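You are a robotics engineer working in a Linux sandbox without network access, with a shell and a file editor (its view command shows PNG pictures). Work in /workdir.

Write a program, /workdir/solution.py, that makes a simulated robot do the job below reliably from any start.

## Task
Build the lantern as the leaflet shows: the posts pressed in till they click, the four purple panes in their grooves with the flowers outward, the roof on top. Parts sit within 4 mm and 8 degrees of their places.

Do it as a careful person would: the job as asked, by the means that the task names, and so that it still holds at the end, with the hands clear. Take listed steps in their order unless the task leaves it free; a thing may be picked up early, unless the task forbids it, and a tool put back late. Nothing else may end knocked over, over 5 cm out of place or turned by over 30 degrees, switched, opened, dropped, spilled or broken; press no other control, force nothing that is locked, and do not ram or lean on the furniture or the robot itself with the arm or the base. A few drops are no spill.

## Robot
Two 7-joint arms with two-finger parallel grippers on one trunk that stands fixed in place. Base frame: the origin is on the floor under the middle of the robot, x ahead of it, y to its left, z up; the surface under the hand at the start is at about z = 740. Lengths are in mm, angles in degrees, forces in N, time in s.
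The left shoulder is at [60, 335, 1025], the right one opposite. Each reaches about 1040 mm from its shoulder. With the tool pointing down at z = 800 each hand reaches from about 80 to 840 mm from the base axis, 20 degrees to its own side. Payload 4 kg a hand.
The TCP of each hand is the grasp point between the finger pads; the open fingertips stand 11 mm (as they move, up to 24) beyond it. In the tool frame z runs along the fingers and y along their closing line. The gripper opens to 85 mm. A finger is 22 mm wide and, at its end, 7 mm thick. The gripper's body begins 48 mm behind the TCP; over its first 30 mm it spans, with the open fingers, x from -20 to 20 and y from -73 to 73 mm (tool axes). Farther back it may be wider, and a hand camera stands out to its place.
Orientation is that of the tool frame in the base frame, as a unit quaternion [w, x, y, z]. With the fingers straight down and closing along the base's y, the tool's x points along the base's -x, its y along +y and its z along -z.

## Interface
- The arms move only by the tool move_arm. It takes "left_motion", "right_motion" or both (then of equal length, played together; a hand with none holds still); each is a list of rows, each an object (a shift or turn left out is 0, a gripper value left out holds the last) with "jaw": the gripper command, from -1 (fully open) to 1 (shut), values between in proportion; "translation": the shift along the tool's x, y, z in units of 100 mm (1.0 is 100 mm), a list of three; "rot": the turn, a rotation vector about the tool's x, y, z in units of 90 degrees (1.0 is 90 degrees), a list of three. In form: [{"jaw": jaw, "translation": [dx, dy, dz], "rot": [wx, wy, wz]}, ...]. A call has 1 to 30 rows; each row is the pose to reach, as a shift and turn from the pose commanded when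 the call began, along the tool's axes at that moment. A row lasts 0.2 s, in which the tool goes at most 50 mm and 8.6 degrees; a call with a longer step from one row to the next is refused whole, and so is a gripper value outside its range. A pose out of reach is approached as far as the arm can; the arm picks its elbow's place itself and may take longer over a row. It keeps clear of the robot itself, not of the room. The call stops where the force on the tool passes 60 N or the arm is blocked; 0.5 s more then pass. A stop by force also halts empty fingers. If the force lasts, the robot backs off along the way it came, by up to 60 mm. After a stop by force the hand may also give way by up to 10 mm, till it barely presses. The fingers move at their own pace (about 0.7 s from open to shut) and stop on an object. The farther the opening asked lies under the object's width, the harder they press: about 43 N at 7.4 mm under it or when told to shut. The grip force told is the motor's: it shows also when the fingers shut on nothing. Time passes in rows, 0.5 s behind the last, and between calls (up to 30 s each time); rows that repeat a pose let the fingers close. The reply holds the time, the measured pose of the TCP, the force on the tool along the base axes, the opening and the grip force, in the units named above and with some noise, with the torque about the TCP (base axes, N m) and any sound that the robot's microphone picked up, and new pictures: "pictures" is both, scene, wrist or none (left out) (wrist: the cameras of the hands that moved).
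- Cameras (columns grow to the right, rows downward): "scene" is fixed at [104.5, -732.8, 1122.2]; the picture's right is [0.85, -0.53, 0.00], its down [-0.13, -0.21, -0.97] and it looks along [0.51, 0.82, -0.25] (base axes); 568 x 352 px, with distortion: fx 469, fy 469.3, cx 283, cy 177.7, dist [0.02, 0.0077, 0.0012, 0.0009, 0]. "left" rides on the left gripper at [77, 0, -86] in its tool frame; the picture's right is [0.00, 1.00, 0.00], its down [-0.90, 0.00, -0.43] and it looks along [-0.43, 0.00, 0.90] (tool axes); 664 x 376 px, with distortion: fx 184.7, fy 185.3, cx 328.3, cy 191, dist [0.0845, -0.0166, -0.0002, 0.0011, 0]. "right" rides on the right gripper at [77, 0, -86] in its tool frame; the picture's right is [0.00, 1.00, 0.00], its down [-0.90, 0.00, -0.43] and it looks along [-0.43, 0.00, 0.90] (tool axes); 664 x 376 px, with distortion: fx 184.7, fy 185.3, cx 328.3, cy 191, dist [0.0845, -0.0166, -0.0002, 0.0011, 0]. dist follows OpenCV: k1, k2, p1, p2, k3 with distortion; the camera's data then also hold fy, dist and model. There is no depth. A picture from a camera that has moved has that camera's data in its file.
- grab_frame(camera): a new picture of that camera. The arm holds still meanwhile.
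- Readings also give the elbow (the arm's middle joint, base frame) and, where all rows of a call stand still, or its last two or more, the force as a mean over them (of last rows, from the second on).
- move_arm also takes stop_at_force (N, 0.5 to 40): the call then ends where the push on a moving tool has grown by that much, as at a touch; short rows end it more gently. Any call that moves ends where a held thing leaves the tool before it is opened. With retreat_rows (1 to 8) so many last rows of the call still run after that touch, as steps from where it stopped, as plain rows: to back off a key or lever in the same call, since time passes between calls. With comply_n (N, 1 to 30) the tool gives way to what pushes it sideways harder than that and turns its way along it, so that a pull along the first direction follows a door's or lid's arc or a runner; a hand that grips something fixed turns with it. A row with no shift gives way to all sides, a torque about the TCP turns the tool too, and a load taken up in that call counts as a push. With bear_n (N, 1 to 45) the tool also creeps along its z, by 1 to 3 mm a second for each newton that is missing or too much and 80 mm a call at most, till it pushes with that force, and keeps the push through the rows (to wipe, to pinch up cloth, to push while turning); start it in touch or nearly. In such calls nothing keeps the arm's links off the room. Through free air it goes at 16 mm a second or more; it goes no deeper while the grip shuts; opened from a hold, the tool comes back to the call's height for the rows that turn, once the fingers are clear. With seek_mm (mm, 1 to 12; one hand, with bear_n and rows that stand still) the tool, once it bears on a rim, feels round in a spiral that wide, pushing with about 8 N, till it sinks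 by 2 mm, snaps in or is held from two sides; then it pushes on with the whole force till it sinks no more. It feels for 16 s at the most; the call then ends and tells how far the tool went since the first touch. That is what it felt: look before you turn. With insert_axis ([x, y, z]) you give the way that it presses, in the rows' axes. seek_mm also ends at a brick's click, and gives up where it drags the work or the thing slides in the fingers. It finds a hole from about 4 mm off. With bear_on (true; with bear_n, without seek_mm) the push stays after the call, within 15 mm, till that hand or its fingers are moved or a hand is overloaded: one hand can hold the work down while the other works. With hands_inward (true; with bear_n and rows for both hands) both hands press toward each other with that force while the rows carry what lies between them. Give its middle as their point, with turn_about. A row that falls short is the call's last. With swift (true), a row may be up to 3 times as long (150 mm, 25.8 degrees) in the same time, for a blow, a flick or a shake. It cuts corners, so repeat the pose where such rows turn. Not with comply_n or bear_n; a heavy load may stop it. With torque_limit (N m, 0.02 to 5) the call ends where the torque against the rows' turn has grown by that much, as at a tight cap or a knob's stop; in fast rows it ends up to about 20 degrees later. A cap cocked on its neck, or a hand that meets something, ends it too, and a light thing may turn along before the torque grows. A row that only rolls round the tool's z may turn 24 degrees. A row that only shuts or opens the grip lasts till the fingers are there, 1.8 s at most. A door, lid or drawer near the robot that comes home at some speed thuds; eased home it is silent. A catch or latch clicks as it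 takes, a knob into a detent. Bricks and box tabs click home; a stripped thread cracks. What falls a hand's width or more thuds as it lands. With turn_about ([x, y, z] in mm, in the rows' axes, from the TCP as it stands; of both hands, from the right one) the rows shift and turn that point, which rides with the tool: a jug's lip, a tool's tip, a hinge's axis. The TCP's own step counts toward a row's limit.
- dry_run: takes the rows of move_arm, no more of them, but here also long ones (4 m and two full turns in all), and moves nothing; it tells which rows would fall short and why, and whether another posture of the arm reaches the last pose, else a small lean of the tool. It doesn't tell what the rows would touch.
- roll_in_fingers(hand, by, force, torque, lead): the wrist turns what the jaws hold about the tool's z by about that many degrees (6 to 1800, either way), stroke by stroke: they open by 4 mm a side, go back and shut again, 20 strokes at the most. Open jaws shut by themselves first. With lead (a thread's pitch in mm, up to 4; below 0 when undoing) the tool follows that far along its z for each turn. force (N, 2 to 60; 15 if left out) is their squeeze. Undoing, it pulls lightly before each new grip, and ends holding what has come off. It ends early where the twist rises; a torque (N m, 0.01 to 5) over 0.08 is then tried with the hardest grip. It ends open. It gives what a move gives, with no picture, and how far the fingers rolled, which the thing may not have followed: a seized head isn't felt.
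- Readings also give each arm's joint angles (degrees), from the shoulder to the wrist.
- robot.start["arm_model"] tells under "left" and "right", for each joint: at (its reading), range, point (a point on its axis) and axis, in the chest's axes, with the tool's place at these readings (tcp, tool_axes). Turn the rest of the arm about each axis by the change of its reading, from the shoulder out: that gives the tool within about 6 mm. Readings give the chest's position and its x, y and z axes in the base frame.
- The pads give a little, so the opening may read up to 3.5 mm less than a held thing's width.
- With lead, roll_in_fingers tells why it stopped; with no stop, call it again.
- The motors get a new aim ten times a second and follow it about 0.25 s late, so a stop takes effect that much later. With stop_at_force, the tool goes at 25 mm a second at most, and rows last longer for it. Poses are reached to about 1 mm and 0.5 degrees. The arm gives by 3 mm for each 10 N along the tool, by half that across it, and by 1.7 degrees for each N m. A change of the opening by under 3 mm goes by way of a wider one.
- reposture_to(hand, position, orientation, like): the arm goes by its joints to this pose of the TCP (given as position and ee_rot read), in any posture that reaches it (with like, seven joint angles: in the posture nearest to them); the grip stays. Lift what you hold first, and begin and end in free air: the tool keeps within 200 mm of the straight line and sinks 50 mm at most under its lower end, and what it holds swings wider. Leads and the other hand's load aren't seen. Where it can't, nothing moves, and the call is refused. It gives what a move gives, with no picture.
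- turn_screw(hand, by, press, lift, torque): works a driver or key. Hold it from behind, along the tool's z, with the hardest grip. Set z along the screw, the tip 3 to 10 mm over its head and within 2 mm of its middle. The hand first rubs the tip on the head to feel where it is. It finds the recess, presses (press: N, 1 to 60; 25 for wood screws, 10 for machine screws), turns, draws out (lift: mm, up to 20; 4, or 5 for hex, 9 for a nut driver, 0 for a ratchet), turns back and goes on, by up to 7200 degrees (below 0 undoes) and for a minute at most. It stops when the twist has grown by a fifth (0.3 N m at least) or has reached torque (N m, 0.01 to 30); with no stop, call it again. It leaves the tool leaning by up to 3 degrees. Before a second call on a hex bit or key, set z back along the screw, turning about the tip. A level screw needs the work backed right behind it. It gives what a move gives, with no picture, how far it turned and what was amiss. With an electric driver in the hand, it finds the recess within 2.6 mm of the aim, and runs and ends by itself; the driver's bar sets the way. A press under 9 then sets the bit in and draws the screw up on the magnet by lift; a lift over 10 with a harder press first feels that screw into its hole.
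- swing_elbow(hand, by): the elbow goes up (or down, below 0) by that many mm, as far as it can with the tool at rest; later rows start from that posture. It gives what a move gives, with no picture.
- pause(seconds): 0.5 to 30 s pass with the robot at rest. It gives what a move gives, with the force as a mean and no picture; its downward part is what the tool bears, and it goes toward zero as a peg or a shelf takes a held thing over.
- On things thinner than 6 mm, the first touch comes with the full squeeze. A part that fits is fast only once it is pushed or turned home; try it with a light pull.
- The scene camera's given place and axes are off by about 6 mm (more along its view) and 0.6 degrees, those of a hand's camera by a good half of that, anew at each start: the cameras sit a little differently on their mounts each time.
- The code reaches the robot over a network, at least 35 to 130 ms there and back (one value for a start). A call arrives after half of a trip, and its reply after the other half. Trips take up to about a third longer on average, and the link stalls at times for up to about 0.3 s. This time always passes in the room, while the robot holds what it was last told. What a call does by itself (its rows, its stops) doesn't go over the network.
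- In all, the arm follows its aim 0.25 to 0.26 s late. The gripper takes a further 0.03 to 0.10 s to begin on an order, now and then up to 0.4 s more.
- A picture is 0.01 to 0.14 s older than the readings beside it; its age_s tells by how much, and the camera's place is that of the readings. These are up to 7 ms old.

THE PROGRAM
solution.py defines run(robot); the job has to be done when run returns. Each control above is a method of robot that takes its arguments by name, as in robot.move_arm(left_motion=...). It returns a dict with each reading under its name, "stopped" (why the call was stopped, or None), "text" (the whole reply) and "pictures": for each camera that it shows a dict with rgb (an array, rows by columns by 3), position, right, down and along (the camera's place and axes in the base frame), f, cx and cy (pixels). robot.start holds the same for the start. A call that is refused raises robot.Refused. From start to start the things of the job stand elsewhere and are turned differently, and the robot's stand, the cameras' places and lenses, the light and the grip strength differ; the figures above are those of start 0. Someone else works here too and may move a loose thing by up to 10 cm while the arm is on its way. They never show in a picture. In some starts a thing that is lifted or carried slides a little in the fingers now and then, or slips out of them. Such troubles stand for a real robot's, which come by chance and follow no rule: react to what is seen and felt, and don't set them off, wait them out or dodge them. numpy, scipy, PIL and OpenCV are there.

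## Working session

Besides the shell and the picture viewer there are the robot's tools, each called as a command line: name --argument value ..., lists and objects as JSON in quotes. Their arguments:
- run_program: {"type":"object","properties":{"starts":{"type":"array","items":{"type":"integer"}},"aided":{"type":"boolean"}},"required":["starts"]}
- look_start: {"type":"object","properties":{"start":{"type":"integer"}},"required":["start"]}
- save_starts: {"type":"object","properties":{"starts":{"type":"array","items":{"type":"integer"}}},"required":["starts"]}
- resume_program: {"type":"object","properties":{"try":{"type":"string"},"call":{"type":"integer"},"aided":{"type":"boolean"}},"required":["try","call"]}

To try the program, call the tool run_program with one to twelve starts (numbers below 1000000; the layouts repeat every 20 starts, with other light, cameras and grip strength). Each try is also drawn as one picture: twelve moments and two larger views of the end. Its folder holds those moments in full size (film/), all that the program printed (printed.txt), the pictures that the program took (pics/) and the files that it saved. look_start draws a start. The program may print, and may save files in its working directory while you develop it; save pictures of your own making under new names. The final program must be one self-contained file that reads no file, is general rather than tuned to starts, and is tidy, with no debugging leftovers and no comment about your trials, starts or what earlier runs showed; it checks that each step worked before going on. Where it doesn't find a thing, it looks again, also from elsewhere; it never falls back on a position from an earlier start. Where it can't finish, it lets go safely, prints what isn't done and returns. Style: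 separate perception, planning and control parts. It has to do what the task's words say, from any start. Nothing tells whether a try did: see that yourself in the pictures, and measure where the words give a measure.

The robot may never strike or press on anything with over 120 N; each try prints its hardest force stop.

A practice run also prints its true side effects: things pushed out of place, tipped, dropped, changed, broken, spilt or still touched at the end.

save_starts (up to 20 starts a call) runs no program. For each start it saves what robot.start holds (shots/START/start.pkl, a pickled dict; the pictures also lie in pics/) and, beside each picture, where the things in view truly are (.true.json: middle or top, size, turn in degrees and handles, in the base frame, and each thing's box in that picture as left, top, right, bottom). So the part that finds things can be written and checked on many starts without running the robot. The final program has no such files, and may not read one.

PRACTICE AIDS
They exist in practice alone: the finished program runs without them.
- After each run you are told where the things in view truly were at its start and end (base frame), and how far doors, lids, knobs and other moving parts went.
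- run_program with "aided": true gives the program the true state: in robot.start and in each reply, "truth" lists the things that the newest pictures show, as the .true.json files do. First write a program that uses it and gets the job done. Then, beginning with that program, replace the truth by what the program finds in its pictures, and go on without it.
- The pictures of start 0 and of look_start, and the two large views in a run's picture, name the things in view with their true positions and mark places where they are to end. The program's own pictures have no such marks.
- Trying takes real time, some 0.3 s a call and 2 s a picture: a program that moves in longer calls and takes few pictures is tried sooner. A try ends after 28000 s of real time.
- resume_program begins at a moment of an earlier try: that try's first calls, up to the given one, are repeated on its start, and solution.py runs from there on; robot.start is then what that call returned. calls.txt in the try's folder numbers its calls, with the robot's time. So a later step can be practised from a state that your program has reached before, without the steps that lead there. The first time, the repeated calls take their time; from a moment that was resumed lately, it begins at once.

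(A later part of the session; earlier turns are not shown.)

```bash
cd /workdir; cat src/b_see.py
```

```text
# =============================================================================
# Perception: views
# =============================================================================

# Colours as ranges of log(red/green), log(blue/green) and log(green), less the table's own.
COLOURS = {"wood": ((-.12, -.10, -.7), (.13, .07, .6)), "brown": ((-.11, .07, -1.3), (.11, .27, .12)),
           "amber": ((.14, -3, -2), (.9, .08, .4)), "brass": ((-.15, -2, -.9), (.17, -.16, .5)),
           "white": ((-.30, .05, .12), (-.07, .4, 1)), "slate": ((-.40, .20, -.8), (-.16, .45, .15)),
           "purple": ((-.10, .50, -2.5), (.70, 2, .1)), "red": ((.50, .10, -2.5), (2.5, .60, .1)),
           "pine": ((-.26, -.02, -.15), (-.02, .24, .8))}
COLOUR_SOFTNESS = np.array([.04, .04, .15])

Shape = namedtuple("Shape", "name edges boxes")
Part = namedtuple("Part", "shape pose")


def tones(rgb):
    red, green, blue = np.moveaxis(np.log(np.maximum(rgb, 0) + 8), -1, 0)
    return np.stack([red - green, blue - green, green], -1)


def box_corners(part):
    return part.pose([c for box in part.shape.boxes for c in itertools.product(*zip(*box))])


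def hidden(eye, points, parts):
    """Which points the parts hide from the eye."""
    blocked = np.zeros(len(points), bool)
    for shape, pose in parts:
        inverse = pose.inverse()
        local_eye, local = inverse(eye), inverse(points)
        for low, high in shape.boxes:
            blocked |= box_blocks(np.subtract(low, 1), np.add(high, 1), local_eye, local)
    return blocked


class Camera:
    """What is learnt about a hand's camera: its mount's error and how the table looks to it."""

    def __init__(self):
        self.error = np.zeros(6)
        self.table_tone = np.zeros(3)

    def learn_table(self, views):
        points = grid_in_box((350, -500, TABLE_Z), (750, 600, TABLE_Z), 10)
        seen = np.vstack([tones(v.sample(v.project(points)[None])[0][v.shows(points)]) for v in views])
        warmth = seen[:, 0] - seen[:, 1]
        wood = seen[(warmth > .3) & (warmth < 1.1) & (seen[:, 0] < .45) & (seen[:, 1] < -.1)]
        if len(wood):
            self.table_tone = np.median(wood[wood[:, 2] > np.median(wood[:, 2]) - .3], 0)


class View:
    """A picture of a hand's camera, with the tool's pose and opening at that time."""

    def __init__(self, picture, tcp, opening, camera):
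        self.rgb = np.asarray(picture["rgb"], np.float32)
        self.focal = np.array([picture["f"], picture.get("fy", picture["f"])])
        self.centre = np.array([picture["cx"], picture["cy"]])
        self.distortion = np.asarray(picture.get("dist", np.zeros(5)), float)
        axes = np.column_stack([picture[k] for k in ("right", "down", "along")])
        self.tool = Pose(tcp, Rotation.from_matrix(axes).as_matrix() @ CAMERA_AXES.T)
        self.fingers = Part(Shape("fingers", None, finger_boxes(opening)), self.tool)
        self.camera = camera

    def eye(self, error=None):
        error = self.camera.error if error is None else error
        return self.tool @ Pose(CAMERA_PLACE, CAMERA_AXES).nudged(error)

    def project(self, points, error=None):
        q = self.eye(error).inverse()(points)
        x, y = (np.clip(q[..., k] / np.maximum(q[..., 2], 1.0), -1.9, 1.9) for k in (0, 1))
        k1, k2, p1, p2, k3 = self.distortion
        r2 = x * x + y * y
        gain = 1 + r2 * (k1 + r2 * (k2 + r2 * k3))
        bent = np.stack([x * gain + 2 * p1 * x * y + p2 * (r2 + 2 * x * x),
                         y * gain + 2 * p2 * x * y + p1 * (r2 + 2 * y * y)], -1)
        return bent * self.focal + self.centre

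    def cast(self, pixels, z):
        """Where the sight lines through the pixels reach the height z."""
        flat = cv2.undistortPoints(((pixels - self.centre) / self.focal)[:, None], np.eye(3), self.distortion)
        eye = self.eye()
        rays = np.column_stack([flat[:, 0], np.ones(len(pixels))]) @ eye.R.T
        return eye.t + rays * (z - eye.t[2]) / np.minimum(rays[:, 2:], -1e-3)

    def shows(self, points, covers=()):
        """Which points lie in the picture, hidden neither by the fingers nor by the covers."""
        eye, pixels = self.eye(), self.project(points)
        seen = np.all((pixels > 4) & (pixels < np.array(self.rgb.shape[1::-1]) - 5), -1)
        seen &= (points - eye.t) @ eye.R[:, 2] > 20
        return seen & ~hidden(eye.t, points, [self.fingers, *covers])

    def sample(self, pixels):
        pixels = pixels.astype(np.float32)
        return cv2.remap(self.rgb, pixels[..., 0], pixels[..., 1], cv2.INTER_CUBIC,
                         borderMode=cv2.BORDER_REPLICATE)

    def likeness(self, rgb, colours):
        """How well pixel values match any of the named colours, from 0 to 1."""
        tone, best = tones(rgb) - self.camera.table_tone, 0
        for low, high in (COLOURS[name] for name in colours.split()):
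            inside = np.minimum(tone - low, high - tone) / COLOUR_SOFTNESS + .5
            best = np.maximum(best, np.clip(inside, 0, 1).prod(-1))
        return np.float32(best)

    def open_area(self, covers=()):
        """A mask of the picture without the fingers and the covers."""
        mask = np.ones(self.rgb.shape[:2], np.float32)
        for shape, pose in [self.fingers, *covers]:
            for low, high in shape.boxes:
                outline = cv2.convexHull(np.int32(self.project(pose(grid_in_box(low, high, 30)))))
                cv2.fillConvexPoly(mask, outline, 0)
        return mask


# =============================================================================
# Perception: what each part's edges look like
# =============================================================================

# An edge is a step from inside to outside in a mix of the colours, or a thin line.
DARK, BRIGHT, WHITE, AMBER, ANY_STEP, DARK_LINE, BRIGHT_LINE = range(7)
EDGE_COLOURS = np.array([[0, 1, 0], [-.5, -.5, 0], [0, -.3, -.7], [-.3, 0, .8], [0, 0, 0],
                         [.5, .5, 0], [-.5, -.5, 0]], np.float32)

Edges = namedtuple("Edges", "points tangents outward kinds")


def join(pieces):
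    return Edges(*(np.concatenate(values) for values in zip(*pieces)))


def segment(a, b, outward, kind, step=3.0):
    a, b = np.array(a, float), np.array(b, float)
    count = max(2, int(np.linalg.norm(b - a) / step))
    points = a + np.outer((np.arange(count) + .5) / count, b - a)
    return Edges(points, np.tile(unit(b - a), (count, 1)), np.tile(unit(outward), (count, 1)),
                 np.full(count, kind))


def circle(radius, z, kind, step=3.0, keep=None):
    angles = np.linspace(0, 2 * np.pi, int(2 * np.pi * radius / step), endpoint=False)
    radial = np.column_stack([np.cos(angles), np.sin(angles), 0 * angles])
    if keep is not None:
        radial = radial[keep(radial)]
    return Edges(radial * radius + z * Z, np.cross(Z, radial), radial, np.full(len(radial), kind))


def sides():
    """The outward and lengthwise directions of a square's four sides."""
    return [(direction(90 * k), direction(90 * k + 90)) for k in range(4)]


def square(middle, half, kind, step=3.0):
    return [segment(middle + half * out - .75 * half * along, middle + half * out + .75 * half * along,
                    out, kind, step) for out, along in sides()]


def prism_outline(eye, half, bottom, top, kind, step=3.0, ends=(-1, 1)):
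    """The silhouette of a square prism about the z axis."""
    pieces = []
    for out, along in sides():
        facing = eye @ out > half
        for end in ends:
            z = top if end > 0 else bottom
            if facing != (end * (eye[2] - z) > 0):
                middle, reach = half * out + z * Z, .92 * half * along
                pieces.append(segment(middle - reach, middle + reach, out + end * Z, kind, step))
        if facing != (eye @ along > half) and top - bottom > 30:
            corner = half * (out + along)
            pieces.append(segment(corner + bottom * Z, corner + top * Z, out + along, kind, step))
    return pieces


def cylinder_outline(eye, radius, bottom, top, kind, step=2.5, ends=(-1, 1)):
    """The silhouette of a cylinder about the z axis."""
    pieces = []
    for end in ends:
        z = top if end > 0 else bottom
        cap_facing = end * (eye[2] - z) > 0
        arc = circle(radius, z, kind, step, lambda radial: (radial @ eye > radius) != cap_facing)
        pieces.append(arc._replace(outward=arc.outward + end * Z))
    distance = np.hypot(eye[0], eye[1])
    if distance > radius + 15:
        for side in (-1, 1):
            out = direction(heading(eye) + side * np.degrees(np.arccos(radius / distance)))
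            pieces.append(segment(radius * out + bottom * Z, radius * out + top * Z, out, kind, step))
    return pieces


def ellipsoid_outline(eye, middle, half_axes, kind, count=24):
    """The silhouette of a small ellipsoid."""
    sight = unit((eye - middle) / half_axes)
    first = unit(np.cross(sight, X + .3 * Y))
    angles = np.linspace(0, 2 * np.pi, count, endpoint=False)
    radial = np.outer(np.cos(angles), first) + np.outer(np.sin(angles), np.cross(sight, first))
    return Edges(middle + radial * half_axes, unit(np.cross(sight, radial) * half_axes),
                 unit(radial * half_axes), np.full(count, kind))


def corners():
    return [SOCKET_OFFSET * (out + along) for out, along in sides()]


def base_edges(eye):
    pieces = prism_outline(eye, PLATE_HALF, -BASE_HEIGHT, 0, DARK)
    for corner in corners():
        pieces += square(corner, SOCKET_HALF, DARK)
    return join(pieces)


def post_edges(eye):
    pieces = prism_outline(eye, POST_HALF, -POST_BODY, 0, ANY_STEP, 4.0, ends=(-1,))
    pieces += cylinder_outline(eye, PIN_RADIUS, 1, PIN_HEIGHT - 3.5, AMBER, 1.0, ends=())
    for out, along in sides():
        if unit(eye + POST_BODY / 2 * Z) @ out > .15:
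            face = POST_HALF * out
            pieces.append(segment(face - (MOUTH_DEPTH + 3) * Z, face - (POST_BODY - 3) * Z,
                                  along, DARK_LINE, 4.0))
        for side in (-1, 1) if eye[2] > 20 and unit(eye) @ out > -.25 else ():
            lip = side * MOUTH_HALF * along
            pieces.append(segment(lip + (CORE_HALF + .5) * out, lip + (POST_HALF - 1) * out,
                                  -side * along, BRIGHT, .8))
    return join(pieces)


def lying_post_edges(eye):
    """A post seen from its side also shows the edges of its top and of its tenon's end."""
    return join([post_edges(eye), *prism_outline(eye, POST_HALF, -1, 0, ANY_STEP, 2.0, ends=(1,)),
                 *prism_outline(eye, TENON_HALF, -POST_BODY - TENON_LENGTH, -POST_BODY, ANY_STEP, 2.0, ends=(-1,))])


def candle_edges(eye):
    pieces = cylinder_outline(eye, CANDLE_RADIUS, CANDLE_FOOT, CANDLE_HEIGHT, WHITE, 2.0)
    pieces.append(circle(CANDLE_RADIUS, CANDLE_HEIGHT, ANY_STEP, 2.0, lambda radial: radial @ eye > CANDLE_RADIUS))
    pieces.append(ellipsoid_outline(eye, (FLAME_TOP - FLAME_HALF_HEIGHT) * Z,
                                    np.array([FLAME_RADIUS, FLAME_RADIUS, FLAME_HALF_HEIGHT]), AMBER))
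    return join(pieces)


def shade_edges(eye):
    """From afar the rim is one bright line; held in the fingers, it shows its two edges."""
    pieces = cylinder_outline(eye, SHADE_RADIUS, 0, SHADE_HEIGHT, AMBER, ends=(-1,))
    if np.linalg.norm(eye - SHADE_HEIGHT * Z) > 130:
        return join(pieces + [circle(SHADE_RIM, SHADE_HEIGHT, BRIGHT_LINE), circle(SHADE_BORE, SHADE_HEIGHT, DARK)])
    near = direction(heading(eye))
    return join(pieces + [circle(SHADE_RADIUS + .4, SHADE_HEIGHT, ANY_STEP, 2.0, lambda radial: radial @ near < 0),
                          circle(SHADE_BORE, SHADE_HEIGHT, DARK, 2.0, lambda radial: radial @ near > .4)])


def roof_edges(eye):
    pieces = prism_outline(eye, PLATE_HALF, 0, ROOF_THICKNESS, DARK)
    pieces += cylinder_outline(eye, KNOB_RADIUS, KNOB_FOOT + 8, KNOB_SHOULDER, BRIGHT, ends=(1,))
    for corner in corners():
        pieces += square(corner + ROOF_THICKNESS * Z, ROOF_HOLE_HALF, ANY_STEP, 2.5)
    return join(pieces)


def pane_edges(eye):
    face = np.sign(eye[1]) * PANE_THICKNESS / 2
    rim = circle(PANE_RADIUS - .3, face, DARK)
    stand_up = rotation(-90 * X)
    return Edges(*(values @ stand_up.T for values in rim[:3]), rim.kinds)


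def column(half, bottom, top):
    return (-half, -half, bottom), (half, half, top)


def disc_boxes(radius, half_thickness):
    return [((-radius * np.cos(a), -half_thickness, -radius * np.sin(b)),
             (radius * np.cos(a), half_thickness, radius * np.sin(b)))
            for a, b in itertools.pairwise(np.linspace(0, np.pi / 2, 5))]


BASE = Shape("base", base_edges, [column(PLATE_HALF, -BASE_HEIGHT, -2)])
POST = Shape("post", post_edges, [column(POST_HALF, -POST_BODY, 0), column(PIN_RADIUS, 0, PIN_HEIGHT),
                                  column(TENON_HALF, -POST_BODY - TENON_LENGTH, -POST_BODY)])
CANDLE = Shape("candle", candle_edges, [column(CANDLE_RADIUS, 0, CANDLE_HEIGHT), column(4, 0, FLAME_TOP)])
SHADE = Shape("shade", shade_edges, [column(SHADE_RADIUS, 0, SHADE_HEIGHT)])
PANE = Shape("pane", pane_edges, disc_boxes(PANE_RADIUS, 1.5))
ROOF = Shape("roof", roof_edges, [column(PLATE_HALF, 0, ROOF_THICKNESS), column(40, 0, KNOB_FOOT - 6),
                                  column(KNOB_RADIUS, 0, KNOB_TOP)])
HOLDER = Shape("holder", None, [column(HOLDER_HALF, -POST_TOP_IN_HOLDER, -POST_BODY)])


def placed_edges(part, eye):
    """A part's edges in the frame that its pose is given in."""
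    own, R = part.shape.edges(part.pose.inverse()(eye)), part.pose.R
    return Edges(part.pose(own.points), own.tangents @ R.T, own.outward @ R.T, own.kinds)


def frame_edges(built):
    """The edges of the base with its posts, less what the built parts hide of each other."""
    def edges(eye):
        pieces = []
        for part in [Part(BASE, Pose())] + [p for p in built if p.shape is POST]:
            own = placed_edges(part, eye)
            seen = ~hidden(eye, own.points, [p for p in built if p is not part])
            pieces.append(Edges(*(values[seen] for values in own)))
        return join(pieces)
    return edges


# =============================================================================
# Perception: fitting a part's edges to pictures
# =============================================================================

Fit = namedtuple("Fit", "pose support probes")
EDGE_THRESHOLD = .05
PROFILE_STEP = .5


class Probe:
    """The edge strength across each visible model edge of a part in one view."""

    def __init__(self, view, model, pose, reach, covers):
        edges = model(pose.inverse()(view.eye().t))
        world = pose(edges.points)
        seen = view.shows(world, covers)
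        self.view, self.points, kinds, world = view, edges.points[seen], edges.kinds[seen], world[seen]
        self.pixels = view.project(world)
        along = unit(view.project(pose(self.points + .3 * edges.tangents[seen])) - self.pixels)
        outward = view.project(pose(self.points + .3 * edges.outward[seen])) - self.pixels
        across = np.column_stack([along[:, 1], -along[:, 0]])
        self.across = across * np.where(np.sum(across * outward, 1) < 0, -1, 1)[:, None]
        self.offsets = np.arange(-reach, reach + .01, PROFILE_STEP)
        self.strength = np.zeros((len(world), len(self.offsets)))
        if len(world):
            self.strength = self._measure(along, kinds, reach)

    def _measure(self, along, kinds, reach):
        steps = np.arange(-reach - 2, reach + 2.01, PROFILE_STEP)
        line = self.pixels[:, None] + self.across[:, None] * steps[None, :, None]
        colour = sum(self.view.sample(line + k * along[:, None]) for k in (-1, 0, 1)) / 3
        mixed = np.einsum("nsc,nc->ns", colour, EDGE_COLOURS[kinds])
        step = mixed[:, 6:-2] - mixed[:, 2:-6]
        any_step = np.linalg.norm(colour[:, 6:-2] - colour[:, 2:-6], axis=2) * .6
        thin = (mixed[:, 8:] + mixed[:, :-8]) / 2 - mixed[:, 4:-4] - .3 * abs(mixed[:, 8:] - mixed[:, :-8])
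        kind = kinds[:, None]
        response = np.where(kind == ANY_STEP, any_step, np.where(kind >= DARK_LINE, thin, step))
        return response / (colour.mean((1, 2))[:, None] + 30)

    def moved(self, pose, error=None):
        """How far each edge lies across from where it was probed, were the part at pose."""
        return np.sum((self.view.project(pose(self.points), error) - self.pixels) * self.across, 1)

    def peaks(self):
        """The offset of the best edge near the middle of each profile, and whether there is one."""
        s = self.strength
        inner, rows = s[:, 1:-1], np.arange(len(s))
        is_peak = (inner >= s[:, :-2]) & (inner > s[:, 2:]) & (inner > EDGE_THRESHOLD)
        k = np.argmax(is_peak * inner / (1 + (self.offsets[1:-1] / 1.5) ** 2), 1) + 1
        a, b, c = s[rows, k - 1], s[rows, k], s[rows, k + 1]
        fraction = np.clip((a - c) / np.minimum(a - 2 * b + c, -1e-9) / 2, -1, 1)
        return self.offsets[k] + PROFILE_STEP * fraction, is_peak.any(1)


def edge_slopes(probes, guess, step):
    """How the edges move in the pictures with each of the pose's six freedoms."""
    return np.column_stack([
        np.concatenate([p.moved(guess.nudged(step + .1 * e)) for p in probes]) / .1 for e in np.eye(6)])


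def search_pose(probes, guess, step, spread, random):
    """The nearby step of the pose that puts the most model edges on picture edges."""
    slopes = edge_slopes(probes, guess, step)
    strength = np.vstack([np.clip(p.strength, 0, None) for p in probes])
    strength = strength / (strength + 4 * EDGE_THRESHOLD)
    rows, width = np.arange(len(strength)), strength.shape[1]
    mean, covariance = step, np.diag(spread ** 2)
    for blur in (4, 3, 2, 1.5, 1):
        smooth = np.pad(ndimage.gaussian_filter1d(strength, blur, axis=1), ((0, 0), (1, 1))) * blur ** .5
        trials = random.multivariate_normal(mean, covariance, 1500, method="cholesky")
        trials[0] = mean
        columns = np.rint((trials - step) @ slopes.T / PROFILE_STEP + (width + 1) / 2).astype(int)
        score = smooth[rows, np.clip(columns, 0, width + 1)].mean(1)
        score -= .002 * np.sum((trials / spread) ** 2, 1)
        best = trials[np.argsort(-score)[:30]]
        mean = best[:5].mean(0)
        covariance = 1.5 * np.cov(best.T) + np.diag((.03 * spread) ** 2)
    return mean


def fit(views, model, guess, spread, covers=(), reach=12):
    """Moves the guess till the model's edges lie on those of the pictures.

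    The spread tells how far off the guess may be, along and about its own axes.
    The support is the share of the visible edges that were found in the end.
    """
    spread, step = np.array(spread, float), np.zeros(6)
    probe = lambda pixels: [Probe(v, model, guess.nudged(step), pixels, covers) for v in views]
    if reach:
        probes = probe(reach)
        if sum(len(p.points) for p in probes) < 15:
            return Fit(guess, 0.0, probes)
        step = search_pose(probes, guess, step, spread, np.random.default_rng(0))
    for softness in (1.2, .8, .5, .5):
        probes = probe(3)
        offsets, found = (np.concatenate(c) for c in zip(*(p.peaks() for p in probes)))
        if len(found) < 15:
            return Fit(guess, 0.0, probes)
        slopes, change = edge_slopes(probes, guess, step), np.zeros(6)
        for _ in range(4):
            weights = found / (1 + ((offsets - slopes @ change) / softness) ** 2)
            change = np.linalg.solve((slopes.T * weights) @ slopes + np.diag(spread ** -2.0),
                                     (slopes.T * weights) @ offsets - step / spread ** 2)
        step = step + change
    return Fit(guess.nudged(step), float(np.mean(found & (abs(offsets - slopes @ change) < 1))), probes)


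def calibrate(views, base):
    """Finds the camera's mount and the base's pose together, from views of the base.

    Returns the base's pose and the support that each view gives it.
    """
    camera = views[0].camera
    spread = np.array([20, 20, .05, .01, .01, 10, 3, 3, 6, .4, .4, .4])
    fits = [fit([v], base_edges, base, (6, 6, 4, .3, .3, 3), reach=14) for v in views]
    state = np.r_[np.zeros(6), camera.error]
    probes = [f.probes[0] for f in fits if f.support > .4]
    for _ in range(3 if probes else 0):
        targets = [p.peaks() for p in probes]

        def misfit(x):
            pose = base.nudged(x[:6])
            return np.concatenate([(p.moved(pose, x[6:]) - offsets)[found]
                                   for p, (offsets, found) in zip(probes, targets)] + [x / spread])

        state = least_squares(misfit, state, loss="soft_l1", f_scale=.4, max_nfev=25).x
        camera.error = state[6:]
        probes = [Probe(v, base_edges, base.nudged(state[:6]), 3, ()) for v in views]
    supports = [np.mean(found & (abs(offsets) < 1)) if len(found) else 0.0
                for offsets, found in (p.peaks() for p in probes)]
    return base.nudged(state[:6]), supports
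```

```bash
cd /workdir; cat src/c_find.py; cat src/c2_scene.py
```

```text
# =============================================================================
# Perception: finding parts anywhere on the table
# =============================================================================

CELL = 3.0
WHOLE_TABLE = ((120, -620), (900, 820))


class Chart:
    """The colours that the views show in level slices over a piece of the table."""

    def __init__(self, views, area=WHOLE_TABLE, covers=()):
        self.views = views
        self.masks = [v.open_area(covers) for v in views]
        xs, ys = (np.arange(low, high, CELL) for low, high in zip(*area))
        self.places = np.stack(np.meshgrid(xs, ys, indexing="ij"), -1)
        self._images, self._slices = {}, {}

    def layers(self, colours, height):
        """For each view, the likeness to the colours at this height, and where it sees at all."""
        if colours not in self._images:
            self._images[colours] = [v.likeness(v.rgb, colours) * m for v, m in zip(self.views, self.masks)]
        points = np.dstack([self.places, np.full(self.places.shape[:2], TABLE_Z + height)])
        maps = [np.float32(v.project(points)) for v in self.views]
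        return [np.array([cv2.remap(image, pixels, None, cv2.INTER_LINEAR) for image, pixels in zip(images, maps)])
                for images in (self._images[colours], self.masks)]

    def slice(self, colours, height):
        if (colours, height) not in self._slices:
            likeness, seen = self.layers(colours, height)
            self._slices[colours, height] = (likeness.sum(0) + .03) / (seen.sum(0) + .1)
        return self._slices[colours, height]

    def match(self, template, yaw):
        """The score of the template at each place; it lists weight, colours, height and footprint."""
        span = np.arange(-36, 37) * CELL
        x, y = np.moveaxis(np.stack(np.meshgrid(span, span, indexing="ij"), -1) @ rotation(yaw * Z)[:2, :2], -1, 0)
        score = 0
        for weight, colours, height, footprint in template:
            kernel = np.float32(footprint(x, y))
            score = score + weight * cv2.filter2D(self.slice(colours, height), -1, kernel / kernel.sum(),
                                                  borderType=cv2.BORDER_CONSTANT)
        return score

    def best_places(self, template, yaws, least, count=8, spacing=18):
        """The score, place and yaw of the template's best matches."""
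        scores = np.array([self.match(template, yaw) for yaw in yaws])
        best, found = scores.max(0), []
        while len(found) < count and best.max() > least:
            i, j = np.unravel_index(best.argmax(), best.shape)
            found.append((best[i, j], self.places[i, j], yaws[scores[:, i, j].argmax()]))
            best[np.linalg.norm(self.places - self.places[i, j], axis=2) < spacing] = -1
        return found


def round_patch(inner, outer):
    return lambda x, y: (np.hypot(x, y) >= inner) & (np.hypot(x, y) <= outer)


def square_patch(inner, outer):
    return lambda x, y: (np.maximum(abs(x), abs(y)) >= inner) & (np.maximum(abs(x), abs(y)) <= outer)


def strip_patch(half_length, half_width):
    return lambda x, y: (abs(x) <= half_length) & (abs(y) <= half_width)


def plate_template(height):
    return [(.8, "brown", height, square_patch(66, 78)), (.2, "brown", height, square_patch(30, 66)),
            (-.8, "brown", height, square_patch(83, 95))]


def chord(height):
    return strip_patch(np.sqrt((PANE_RADIUS - 2) ** 2 - height ** 2), CELL / 2 + .1)


# How to look for a shape: its colour template, the yaws to try, the height of its origin over
# the table, the least score and support, and how far off a match may be.
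Search = namedtuple("Search", "template yaws height score support spread")
KNOB_PATCH = KNOB_TOP + 2, round_patch(0, 9)
SEARCHES = {
    BASE.name: Search(plate_template(16) + [(.3, "brass wood white", 22, round_patch(18, 24)),
                                            (-.8, "wood amber", *KNOB_PATCH)],
                      range(0, 90, 5), BASE_HEIGHT, .58, .35, (6, 6, .1, .01, .01, 4)),
    "lantern": Search(plate_template(16), range(-45, 45, 5), BASE_HEIGHT, .3, .55, (6, 6, .1, .01, .01, 4)),
    ROOF.name: Search(plate_template(13) + [(.3, "wood amber", *KNOB_PATCH), (-.3, "brown", *KNOB_PATCH)],
                      range(0, 90, 5), 6, .65, .6, (6, 6, 3, 2, 2, 4)),
    POST.name: Search([(.15, "wood", h, round_patch(0, 6)) for h in (18, 60, 100, 135)]
                      + [(.6, "brass", POST_TOP_IN_HOLDER + 4, round_patch(0, CELL + .1)),
                         (.5, "slate", BOARD_HEIGHT, round_patch(24, 36))],
                      [0], POST_TOP_IN_HOLDER, .7, .6, (3, 3, .3, .1, .1, 15)),
    CANDLE.name: Search([(.7, "white", 24, round_patch(8, 15)),
                         (.3, "wood brass amber", 36, round_patch(0, CELL + .1)),
                         (-1.5, "white purple", 10, round_patch(32, 46))],
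                        [0], 4, .42, .6, (4, 4, 4, 10, 10, .01)),
    SHADE.name: Search([(1 / 3, "amber", h, round_patch(0, 22)) for h in (14, 34, 56)]
                       + [(-.3, "amber", 34, round_patch(45, 55))],
                       [0], 4, .35, .55, (5, 5, 4, 6, 6, .01)),
    PANE.name: Search([(weight, colours, PANE_MIDDLE_IN_HOLDER + h, chord(h)) for h in (-36, -18, 10, 36, 52)
                       for weight, colours in ((.2, "purple red"), (-.1, "wood slate"))]
                      + [(-.4, "purple red", PANE_MIDDLE_IN_HOLDER + 66, chord(30))],
                      range(0, 180, 6), PANE_MIDDLE_IN_HOLDER, .1, .58, (5, 4, .5, .7, .01, 4))}


def around(point, reach):
    return point[:2] - reach, point[:2] + reach


def find_one(views, shape, area, covers, known_yaw=0.0):
    """The best match of the shape's template that its edges bear out, or None."""
    search = SEARCHES[shape.name]
    yaws = [known_yaw + yaw for yaw in search.yaws]
    for _, place, yaw in Chart(views, area, covers).best_places(search.template, yaws, search.score):
        guess = upright([*place, TABLE_Z + search.height], yaw)
        guess = fit(views, shape.edges, guess, search.spread, covers).pose
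        result = fit(views, shape.edges, guess, np.array(search.spread) / 2, covers, reach=6)
        if result.support > search.support:
            return Part(shape, result.pose)
    return None


def find_all(views, shape, count, covers):
    """Up to so many parts of the shape; those of a kind stand on one board."""
    parts, area = [], WHOLE_TABLE
    while len(parts) < count:
        part = find_one(views, shape, area, [*covers, *parts])
        if part is None:
            break
        parts.append(part)
        area = around(parts[0].pose.t, 300)
    return parts


def colour_share(views, points, colours, covers=()):
    """The mean likeness to the colours at those of the points that the views show."""
    values = [v.likeness(v.sample(v.project(points)[None])[0], colours)[v.shows(points, covers)] for v in views]
    values = np.concatenate(values)
    return float(values.mean()) if len(values) > 5 else 0.0


def flower_vote(views, pane, covers=()):
    """Above zero if the pane's y stands out of its purple face, below zero if out of the red one."""
    ring = np.vstack([circle(radius, 0, DARK).points for radius in (14, 55)])
    points, vote = pane(ring @ rotation(90 * X).T), 0.0
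    for view in views:
        facing = unit(view.eye().t - pane.t) @ pane.R[:, 1]
        vote += facing * (colour_share([view], points, "purple", covers) - colour_share([view], points, "red", covers))
    return vote


def pin_share(views, post):
    return colour_share(views, post(grid_in_box((-1, -1, 3), (1, 1, 7), 2)), "brass")


def pin_vote(views, post):
    """Above zero if the brass pin is at the pose's top, below zero if it is at the other end."""
    return pin_share(views, post) - pin_share(views, post @ END_FOR_END)


def groove_marks(view, covers):
    """Where the picture shows a thin dark line on pale wood."""
    filled = cv2.morphologyEx(view.rgb, cv2.MORPH_CLOSE, np.ones((5, 5)))
    depth = 1 - (view.rgb[..., 1] + 8) / (filled[..., 1] + 8)
    return np.uint8(depth * view.likeness(filled, "pine wood") * view.open_area(covers) > .1)


def groove_guesses(view, known):
    """Poses of lying or standing posts that would explain the grooves that the known posts do not."""
    lines = cv2.HoughLinesP(groove_marks(view, known), 1, np.pi / 180, 25, minLineLength=25, maxLineGap=4)
    guesses = []
    for ends in np.reshape([] if lines is None else lines, (-1, 2, 2)):
        low, high = view.cast(ends, TABLE_Z + 26), view.cast(ends, TABLE_Z + 132)
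        for foot, head in ((low[0], low[1]), (low[0], high[1]), (low[1], high[0])):
            middle, standing = (foot + head) / 2, head[2] > foot[2] + 1
            axis = Z if standing else unit(head - foot)
            face = unit((view.eye().t - middle) * (1, 1, 0)) if standing else Z
            guess = Pose(middle + POST_BODY / 2 * axis - POST_HALF * face, np.column_stack([face, np.cross(axis, face), axis]))
            flanks = [guess(grid_in_box((POST_HALF, y, -95), (POST_HALF, y, -30), 7)) for y in (-4, 4)]
            if (80 < np.linalg.norm(head - foot) < 150 and angle_between(head - foot, axis) < 35
                    and np.all((middle[:2] > WHOLE_TABLE[0]) & (middle[:2] < WHOLE_TABLE[1]))
                    and min(colour_share([view], points, "pine wood") for points in flanks) > .5):
                guesses.append(guess)
    return guesses


def fit_stray_post(views, guess, covers):
    """The best fit near a rough guess; a lying post is tried either way round, and its pin settles close calls."""
    if guess.tilt > 45:
        model, spread, starts = lying_post_edges, (9, 6, 8, 3, 7, 5), [guess]
        variants = [Pose(shift * Z) @ flip for flip in (Pose(), END_FOR_END) for shift in (-9, 0, 9)]
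    else:
        model, spread, starts = post_edges, (10, 6, 8, 4, 6, 10), [guess @ turn(a * Z) for a in (-30, 0, 30)]
        variants = [Pose(shift * Z) for shift in (-9, 0, 9)]
    rough = max((fit(views, model, start, spread, covers) for start in starts), key=lambda f: f.support)
    if rough.support < .45:
        return rough
    return max((fit(views, model, rough.pose @ variant, (3, 3, 3, 2, 3, 6), covers, reach=6) for variant in variants),
               key=lambda f: f.support + .3 * pin_vote(views, f.pose))


def find_stray(views, shape, covers):
    """A part of the shape that has left its place; a post may lie, lean or stand on anything."""
    if shape is not POST:
        return find_one(views, shape, WHOLE_TABLE, covers)
    known, middle = [c for c in covers if c.shape is POST], -POST_BODY / 2 * Z
    fits = [fit_stray_post(views, guess, covers) for view in views for guess in groove_guesses(view, known)]
    fits = [f for f in fits if f.support > .68 and sum(len(p.points) > 30 for p in f.probes) > 1
            and all(np.linalg.norm(f.pose(middle) - post.pose(middle)) > 16 for post in known)]
    return Part(POST, max(fits, key=lambda f: f.support + .3 * pin_vote(views, f.pose)).pose) if fits else None


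def cluttered_places(views, base):
    """The places round the base where the views show something else than bare table."""
    chart = Chart(views, around(base.t, 330), [Part(BASE, base)])
    places = np.dstack([chart.places, np.full(chart.places.shape[:2], TABLE_Z)])
    under_base = np.abs(base.inverse()(places)[..., :2]).max(-1) < PLATE_HALF + 8
    return places[ndimage.binary_opening((chart.slice("wood", 0) < .4) & ~under_base, iterations=2)]


# =============================================================================
# Perception: keeping track
# =============================================================================

def resting(part):
    """The part, set level on the table or a board if it stands so nearly."""
    shape, pose = part
    if pose.tilt > (6.5 if shape is CANDLE else 3.5):
        return part
    position = pose.t.copy()
    if shape in (CANDLE, SHADE, ROOF):
        floor = TABLE_Z + BOARD_HEIGHT * (position[2] > TABLE_Z + BOARD_HEIGHT / 2)
        position[2] = floor if abs(position[2] - floor) < 2 else position[2]
    return Part(shape, upright(position, pose.yaw))


def measure_held(view, held):
    """Where a part lies in the fingers now, given where it lay.

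    Most often it slides straight down, and the roof also twists on its round knob.
    Other small changes are taken for errors of the measurement.
    """
    if held.shape is PANE:
        return held
    model, twist = lambda eye: placed_edges(held, eye), 3.0 * (held.shape is ROOF)
    fits = [fit([view], model, view.tool @ Pose(slide * Z), (.1, .1, 5, .1, .1, .1 + twist)) for slide in (0, 9, 18, 27)]
    pin = lambda f: pin_share([view], f.pose @ held.pose) if held.shape is POST else 0
    sunk = max(fits, key=lambda f: f.support + .3 * pin(f) + .1 * (f is fits[0]))
    skewed = fit([view], model, sunk.pose, (2.5, .2, 3, .3, 3, .3 + twist))
    seen = Part(held.shape, view.tool.inverse() @ skewed.pose @ held.pose)
    change = box_corners(seen) - box_corners(held)
    dbg('   held', np.array([f.support for f in fits]), skewed.support, held.pose.t, seen.pose.t, rotation_vector(seen.pose.R @ held.pose.R.T))
    if skewed.support < .5:
        return held
    if held.shape is ROOF or (skewed.support > sunk.support + .25 and np.abs(change[:, 0]).max() > 4):
        return seen
    slide = change[:, 2].mean()
    return Part(held.shape, held.pose.shifted(slide * Z)) if abs(slide) > 2.5 else held


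def measure_offered(views, hand, held):
    """Where a post that the other hand holds crosswise lies in its fingers, in which it swings easily."""
    fits = [fit(views, lambda eye: placed_edges(held, eye), hand.pose @ turn(swing * Y), (5, 1.5, 2, 1.5, 6, 1.5), [hand])
            for swing in range(-20, 21, 10)]
    best = max(fits, key=lambda f: f.support)
    post = best.pose @ held.pose
    dbg('  offered', hand.pose.inverse() @ best.pose, np.array([f.support for f in fits]), pin_vote(views, post))
    if best.support < .5:
        return None
    return Part(POST, hand.pose.inverse() @ (post if pin_vote(views, post) >= 0 else post @ END_FOR_END))


class Scene:
    """What is known of the table: the lantern so far, in its base's frame, and the loose parts.

    The loose parts are listed in the order in which they are best used.
    """

    def __init__(self):
        self.base = None
        self.built = []
        self.loose = []
        self.holders = []
        self.clutter = np.empty((0, 3))
        self.search_views = []

    def placed(self, step):
        return Part(step.shape, self.base @ step.pose)

    def lantern(self):
        return [Part(BASE, self.base)] + [self.placed(step) for step in self.built]

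    def besides(self, part=None):
        return self.lantern() + [p for p in self.loose if p is not part] + self.holders

    def loose_of(self, shape):
        return [p for p in self.loose if p.shape is shape]

    def forget(self, part):
        self.loose = [p for p in self.loose if p is not part]

    def take_stock(self, views, shape, count):
        """Notes the parts of a shape as they are laid out, the nearest to the robot first."""
        found = sorted(find_all(views, shape, count, self.lantern()), key=lambda p: p.pose.t[0])
        self.loose += found
        self.holders += [Part(HOLDER, p.pose) for p in found if shape is POST]
        dbg('stock', shape.name, *[p.pose for p in found])

    def add_stray(self, views, shape):
        """Notes one more part of the shape; tells whether the views show one."""
        if self.built and not self.track(views):
            self.find_base(views)
        part = find_stray(views, shape, self.besides())
        dbg('stray', shape.name, part and part.pose)
        if part is not None:
            self.loose.insert(0, resting(part))
            self.search_views = views
        return part is not None

    def confirm(self, part, views):
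        """The loose part as close views show it; None, and forgotten, if they do not."""
        shape, pose = part
        covers = [c for c in self.besides(part) if c.pose.distance(pose) > 20]
        self.forget(part)
        if shape is POST and pose.tilt > 45:
            pose = fit_stray_post(self.search_views + views, pose, covers).pose
        else:
            pose = fit(views, shape.edges, pose, np.array(SEARCHES[shape.name].spread) * .7, covers).pose
        support = fit(views[-1:], shape.edges, pose, np.full(6, .01), covers, reach=0).support
        dbg('  confirm', shape.name, pose, support, pin_vote(views, pose) if shape is POST else '')
        if support < .55:
            return None
        if shape is PANE and flower_vote(views, pose, covers) < 0:
            pose = pose @ turn(180 * Z)
        self.loose.insert(0, resting(Part(shape, pose)))
        return self.loose[0]

    def track(self, views, covers=()):
        """Updates the lantern's place; tells whether the views show it near the old one."""
        result = fit(views, frame_edges(self.built), self.base, (4, 4, .01, .01, .01, 3), covers)
        dbg('  track', result.pose, result.support, sum(len(p.points) for p in result.probes))
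        if result.support > .55:
            self.base = upright(result.pose.t, result.pose.yaw)
        return result.support > .55

    def find_base(self, views):
        """Looks for the base anywhere, or for the lantern round its old place; tells whether the views show it."""
        if self.built:
            lantern = Shape("lantern", frame_edges(self.built), BASE.boxes)
            part = find_one(views, lantern, around(self.base.t, 260), [], self.base.yaw)
        else:
            part = find_one(views, BASE, WHOLE_TABLE, [])
        if part is not None:
            yaw = part.pose.yaw if self.base is None else self.base.yaw + wrap(part.pose.yaw - self.base.yaw, 90)
            self.base = upright([*part.pose.t[:2], TABLE_Z + BASE_HEIGHT], yaw)
            dbg('base', self.base)
        return part is not None

    def inspect(self, views, step):
        """The part that was set in for the step, as the views show it; None if they do not."""
        spread = {PANE.name: (2, 1, 4, 1, .01, 1), CANDLE.name: (2, 2, 2, 1, 1, .01),
                  SHADE.name: (2, 2, 2, 2, 2, .01)}.get(step.shape.name, (2, 2, 2, 2, 2, 2))
        result = fit(views, step.shape.edges, self.base @ step.pose, spread, self.lantern())
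        dbg('  inspect', step.shape.name, (self.base @ step.pose).inverse() @ result.pose, result.support, sum(len(p.points) for p in result.probes))
        return Part(step.shape, result.pose) if result.support > .5 else None
```

```bash
cd /workdir/dev; cat build.py wrap.py ed.py; cat xp1.py; cat resume.py mkstate.py dropstat.py; ls
```

```text
import sys,re
names=['a_head','b_see','c_find','c2_scene','d_plan','e_ctl','f_job']
s=''.join(open(f'/workdir/src/{n}.py').read() for n in names)
if sys.argv[1:]==['final']:
    s=''.join(l for l in s.splitlines(True) if not l.lstrip().startswith('dbg('))
    assert 'dbg' not in s
else:
    s+='\nCALLS,SECS=900,2400\n'+''.join(open(f).read() for f in sys.argv[1:])+open('/workdir/dev/wrap.py').read()
compile(s,'solution.py','exec')
open('/workdir/solution.py','w').write(s);print(len(s.splitlines()),'lines')

# ---- development wrapper
import time as _time, pickle as _pickle, traceback as _tb
np.set_printoptions(precision=2, suppress=True, linewidth=200)
class _Budget(BaseException): pass
class _Proxy:
    def __init__(s, robot, calls, secs):
        s._r = robot; s.last = s.start = robot.start; s.Refused = robot.Refused
        s.log = [('start', {}, s._strip(robot.start))]; s.n = 0; s.calls = calls; s.end = _time.time() + secs
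    def _strip(s, o):
        o = dict(o)
        if o.get('pictures'):
            o['pictures'] = {c: {k: (cv2.imencode('.png', v)[1] if k == 'rgb' else v) for k, v in p.items()} for c, p in o['pictures'].items()}
        return o
    def __getattr__(s, name):
        f = getattr(s._r, name)
        def g(**kw):
            s.n += 1
            if s.n > s.calls or _time.time() > s.end: raise _Budget()
            o = f(**kw); s.last = o
            s.log.append((name, kw, s._strip(o) if isinstance(o, dict) else o))
            if isinstance(o, dict) and ('heard' in o.get('text', '') or o.get('stopped')):
                dbg('  >>', *[l for l in o['text'].split('\n') if 'heard' in l], (o.get('stopped') or '').replace('the force on the tool changed by as much as was asked', 'TOUCH').split(';')[0])
            return o
        return g
PX = [None]; _F = open('dbg.txt', 'w')
def dbg(*a):
    p = PX[0]
    print('[%d %.0f]' % (p.n, getattr(p, 'last', p.start).get('time', 0)), *[('(%s y%.1f t%.1f)' % (np.round(x.t, 1), x.yaw, x.tilt) if isinstance(x, Pose) else round(float(x), 2) if isinstance(x, (float, np.floating)) else x) for x in a], file=_F, flush=True)
_run = run
def run(robot):
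    p = PX[0] = _Proxy(robot, CALLS, SECS); t = _time.time()
    try: _run(p)
    except _Budget: print('BUDGET')
    except Exception: print(_tb.format_exc())
    _pickle.dump(p.log, open('log.pkl', 'wb'))
    dbg('calls', p.n, 'wall', round(_time.time() - t), 'cpu', round(_time.process_time()))
def sub(f,a,b,n=1):
    f='/workdir/src/'+f+'.py';s=open(f).read();assert s.count(a)>=1,(f,a);open(f,'w').write(s.replace(a,b) if n==0 else s.replace(a,b,n))
def between(f,a,b,new):
    f='/workdir/src/'+f+'.py';s=open(f).read();i=s.index(a);j=len(s) if b is None else s.index(b,i);open(f,'w').write(s[:i]+new+s[j:])

def _build(self):
    s,steps=restore(self);h=self.hand;sc=self.scene
    t=min(truth(PX[0].start,'purple pane'),key=lambda t:t['centre'][2] if t['centre'][2]>700 else 999);dbg(t)
    c=np.array(t['centre']);c[2]=740.6
    pane=Pose(c,rotation(90*X))
    obst=obstacle_points(sc.besides(),c);obst=obst[obst[:,2]>c[2]+15]
    tip=fingertip(53)
    def grip(a,sg,lean,roll=0):
        n=Z;r=direction(a);y=sg*r
        R=np.column_stack([np.cross(y,-n),y,-n])@rotation(lean*Y)@rotation(roll*sg*X)
        corner=np.array([11,0,tip]) if (R@[11,0,0])@n<0 else np.array([-11,0,tip])
        return Pose(pane.t+33.75*r-R@corner,R)
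    sign=1 if grip(0,1,25).R[2,0]>0 else -1
    a,sg=min(((a,sg) for a in range(0,360,15) for sg in (1,-1)),key=lambda k:cost(h.space,grip(*k,sign*35),62,obst))
    h.travel(grip(a,sg,sign*25).shifted(40*Z),opening=60.5)
    P=lambda:[(t['centre'],t['tilt']) for t in truth(h.reply,'purple pane') if t['centre'][2]<800]
    for dx in ():
        g=grip(a,sg,sign*25).shifted(dx*direction(a))
        for off,name in ((0*Z,'top'),(45*direction(a+90)+50*direction(a),'table')):
            h.go(g.shifted(off+15*Z),opening=53);h.go(g.shifted(off+5*Z));h.feel(-14*Z,3,.8);h._send([h.pose.shifted(-.8*Z)]*8);dbg(name,h.pose.t-g.t,h.force,h.opening);h.rise(15)
    for lean,force,ws,roll in ((25,6,(51.3,),0),(25,6,(50.5,),0),(45,6,(50.5,),0),(8,6,(50.5,),0),(25,6,(50.5,),.5),(25,6,(50.5,),-.5),(25,25,(50.5,),0)):
        v=h.go(grip(a,sg,sign*40).shifted(25*Z),opening=60.5,picture=True)
        f=fit([v],PANE.edges,pane,(4,.01,4,.01,.01,.01),sc.lantern());pane=f.pose;dbg('---',lean,force,ws,roll,pane,f.support,P())
        g=grip(a,sg,sign*lean,roll)
        h.settle(g.shifted(6*Z),.4,4);h.go(g.shifted(6*Z),opening=57);dbg(h.pose.t-g.t,h.opening,rotation_vector(g.R.T@h.pose.R))
        touched=h.feel(-20*Z,force,.8);dbg('felt',touched,h.pose.t-g.t,h.force)
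        for w in ws:
            h._send([h.pose.shifted(-force*.15*Z)]*5,w);dbg('shut',h.opening,h.reply[h.side+'_gripper_force'],h.force,h.pose.t-g.t)
        for k in range(5):
            h._send([h.pose.shifted(j*.5*Z) for j in (1,2,3,3,3)],pictures='wrist' if k in (2,4) else 'none');dbg('  up',h.pose.t[2]-g.t[2],h.opening,h.reply[h.side+'_gripper_force'],h.force[2],P())
        h.feel(-14*Z,2,1);h._send([h.pose]*3,60.5)
Job.build=_build;Job.finish=lambda s:None

def restore(self):
    st=PX[0].start;s=min(STATE.items(),key=lambda kv:abs(kv[0][0]-st['time'])+abs(kv[0][1]-st['left_position'][0]))[1]
    dbg('case',s['name']);sc=self.scene
    for k,h in self.hands.items(): h.camera.error=np.array(s['err'][k]);h.camera.table_tone=np.array(s['tone'][k])
    sc.base=upright(s['base'][:3],s['base'][3]);steps=leaflet(sc.base,self.spaces)
    n=6 if s['drops'][0]=='pane' else 4
    sc.built=steps[:n];self.to_do=[p.shape for p in steps[n:]]
    for shape in (POST,CANDLE,SHADE,PANE,ROOF):
        poses=[upright(p[:3],p[3]) for p in s['stock'][shape.name]]
        if shape is POST: sc.holders=[Part(HOLDER,p) for p in poses]
        elif shape in self.to_do: sc.loose+=[Part(shape,p) for p in poses[s['drops'].count(shape.name):]]
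    self.hand=self.hands[s['side']]
    return s,steps[n:]
def truth(reply,name): return [t for t in reply.get('truth') or [] if name in t['name']]
"""Embeds the job's state at each LOOKED call of the given runs, for resumed tries."""
from dropstat import *
S={}
def pp(s):
    m=re.match(r'\(\[(.*?)\] y(.*?) t',s);return [*map(float,m.group(1).split()),float(m.group(2))]
for pat in sys.argv[1:]:
  for name,m,shape,pos,k,tot,vs,T,new,txt in drop_cases(pat):
    log,V,_=job_run(name);cams={v.side:v.camera for v in V.values()}
    lines=[l for l in txt.splitlines() if l.startswith('[') and int(l[1:].split()[0])<=m]
    base=pp([l for l in lines if ' track ' in l][-1].split('track ')[1])
    stock={l.split()[3]:[pp(x) for x in re.findall(r'\(\[.*?\) ?',l)] for l in lines if '] stock' in l}
    drops=[l.split()[3] for l in lines if 'DROP' in l]
    S[log[m][2]['time'],round(log[m][2]['left_position'][0])]=dict(name=f'{name}:{m}',err={k:c.error.tolist() for k,c in cams.items()},tone={k:np.round(c.table_tone,3).tolist() for k,c in cams.items()},base=base,stock=stock,drops=drops,at=pos.tolist(),side=vs[0].side)
open('state.py','w').write('\nSTATE='+repr(S)+'\n');print(len(S))
from off import *
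import off
load_src(*ALL); from off import *
off.dbg=lambda*a:None
np.set_printoptions(precision=1,suppress=True,linewidth=200)
def drop_cases(pat):
    for run in sorted(glob.glob('/workdir/runs/'+pat),key=lambda r:(r.split('_')[0],int(r.split('start')[1]))):
        name=run.split('/')[-1];txt=open(run+'/dbg.txt').read()
        D=re.findall(r'\[(\d+) \d+\] DROP (\w+) \(\[(.*?)\].*\) (\d+) (\d+)',txt)
        if not D: continue
        log,V,txt=job_run(name);prev=[]
        for (n,shape,pos,k,tot),m in zip(D,calls(txt,'LOOKED')):
            vs=[V[i] for i in sorted(V) if int(n)<i<=m][-3:];T=[]
            for v in vs:
                for t in v.truth or []:
                    if not any(u['name']==t['name'] and np.linalg.norm(np.subtract(t['centre'],u['centre']))<1.5 for u in T): T.append(t)
            own=[t for t in T if shape in t['name'] and not (shape=='pane' and t['centre'][2]==812 and t['tilt']==90)]
            new=[t for t in own if not any(np.linalg.norm(np.subtract(t['centre'],u['centre']))<2.5 for u in prev)]
            prev=own
            yield name,m,shape,np.array(pos.split(),float),int(k),int(tot),vs,T,new,txt
if __name__=='__main__':
    ims=[]
    for name,m,shape,pos,k,tot,vs,T,new,txt in drop_cases(sys.argv[1]):
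        print(name,m,shape,pos[:2],k,tot,[(t['centre'],t['tilt']) for t in new])
        im=np.ascontiguousarray(vs[1].rgb[10:290,150:500,::-1].astype(np.uint8));cv2.putText(im,f'{name[9:]}:{m}',(5,20),0,.7,(255,0,0),2);ims.append(im)
    mont(ims[:24],4,'/workdir/v/a.png',1);
    if len(ims)>24: mont(ims[24:],4,'/workdir/v/b.png',1)
ba0.py
ba_left.pkl
ba_right.pkl
build.py
cal_007_start0.pkl
cal_007_start4.pkl
drops.py
dropstat.py
e1.py
ed.py
fallen.py
final_v1.py
held.pkl
heldset.py
job1.py
job2.py
job3.py
job4.py
job5.py
job6.py
job7.py
layouts.py
lib0.py
lib1.py
m2.py
meas.py
mkstate.py
moved.py
off.py
pics.py
plot.py
pv.py
resume.py
slip.py
state.py
t1.py
t10.py
t11.py
t12.py
t13.py
t14.py
t15.py
t16.py
t17.py
t18.py
t19.py
t2.py
t20.py
t21.py
t22.py
t23.py
t24.py
t25.py
t26.py
t3.py
t4.py
t5.py
t6.py
t7.py
t8.py
t9.py
tl.py
wrap.py
xp1.py
```

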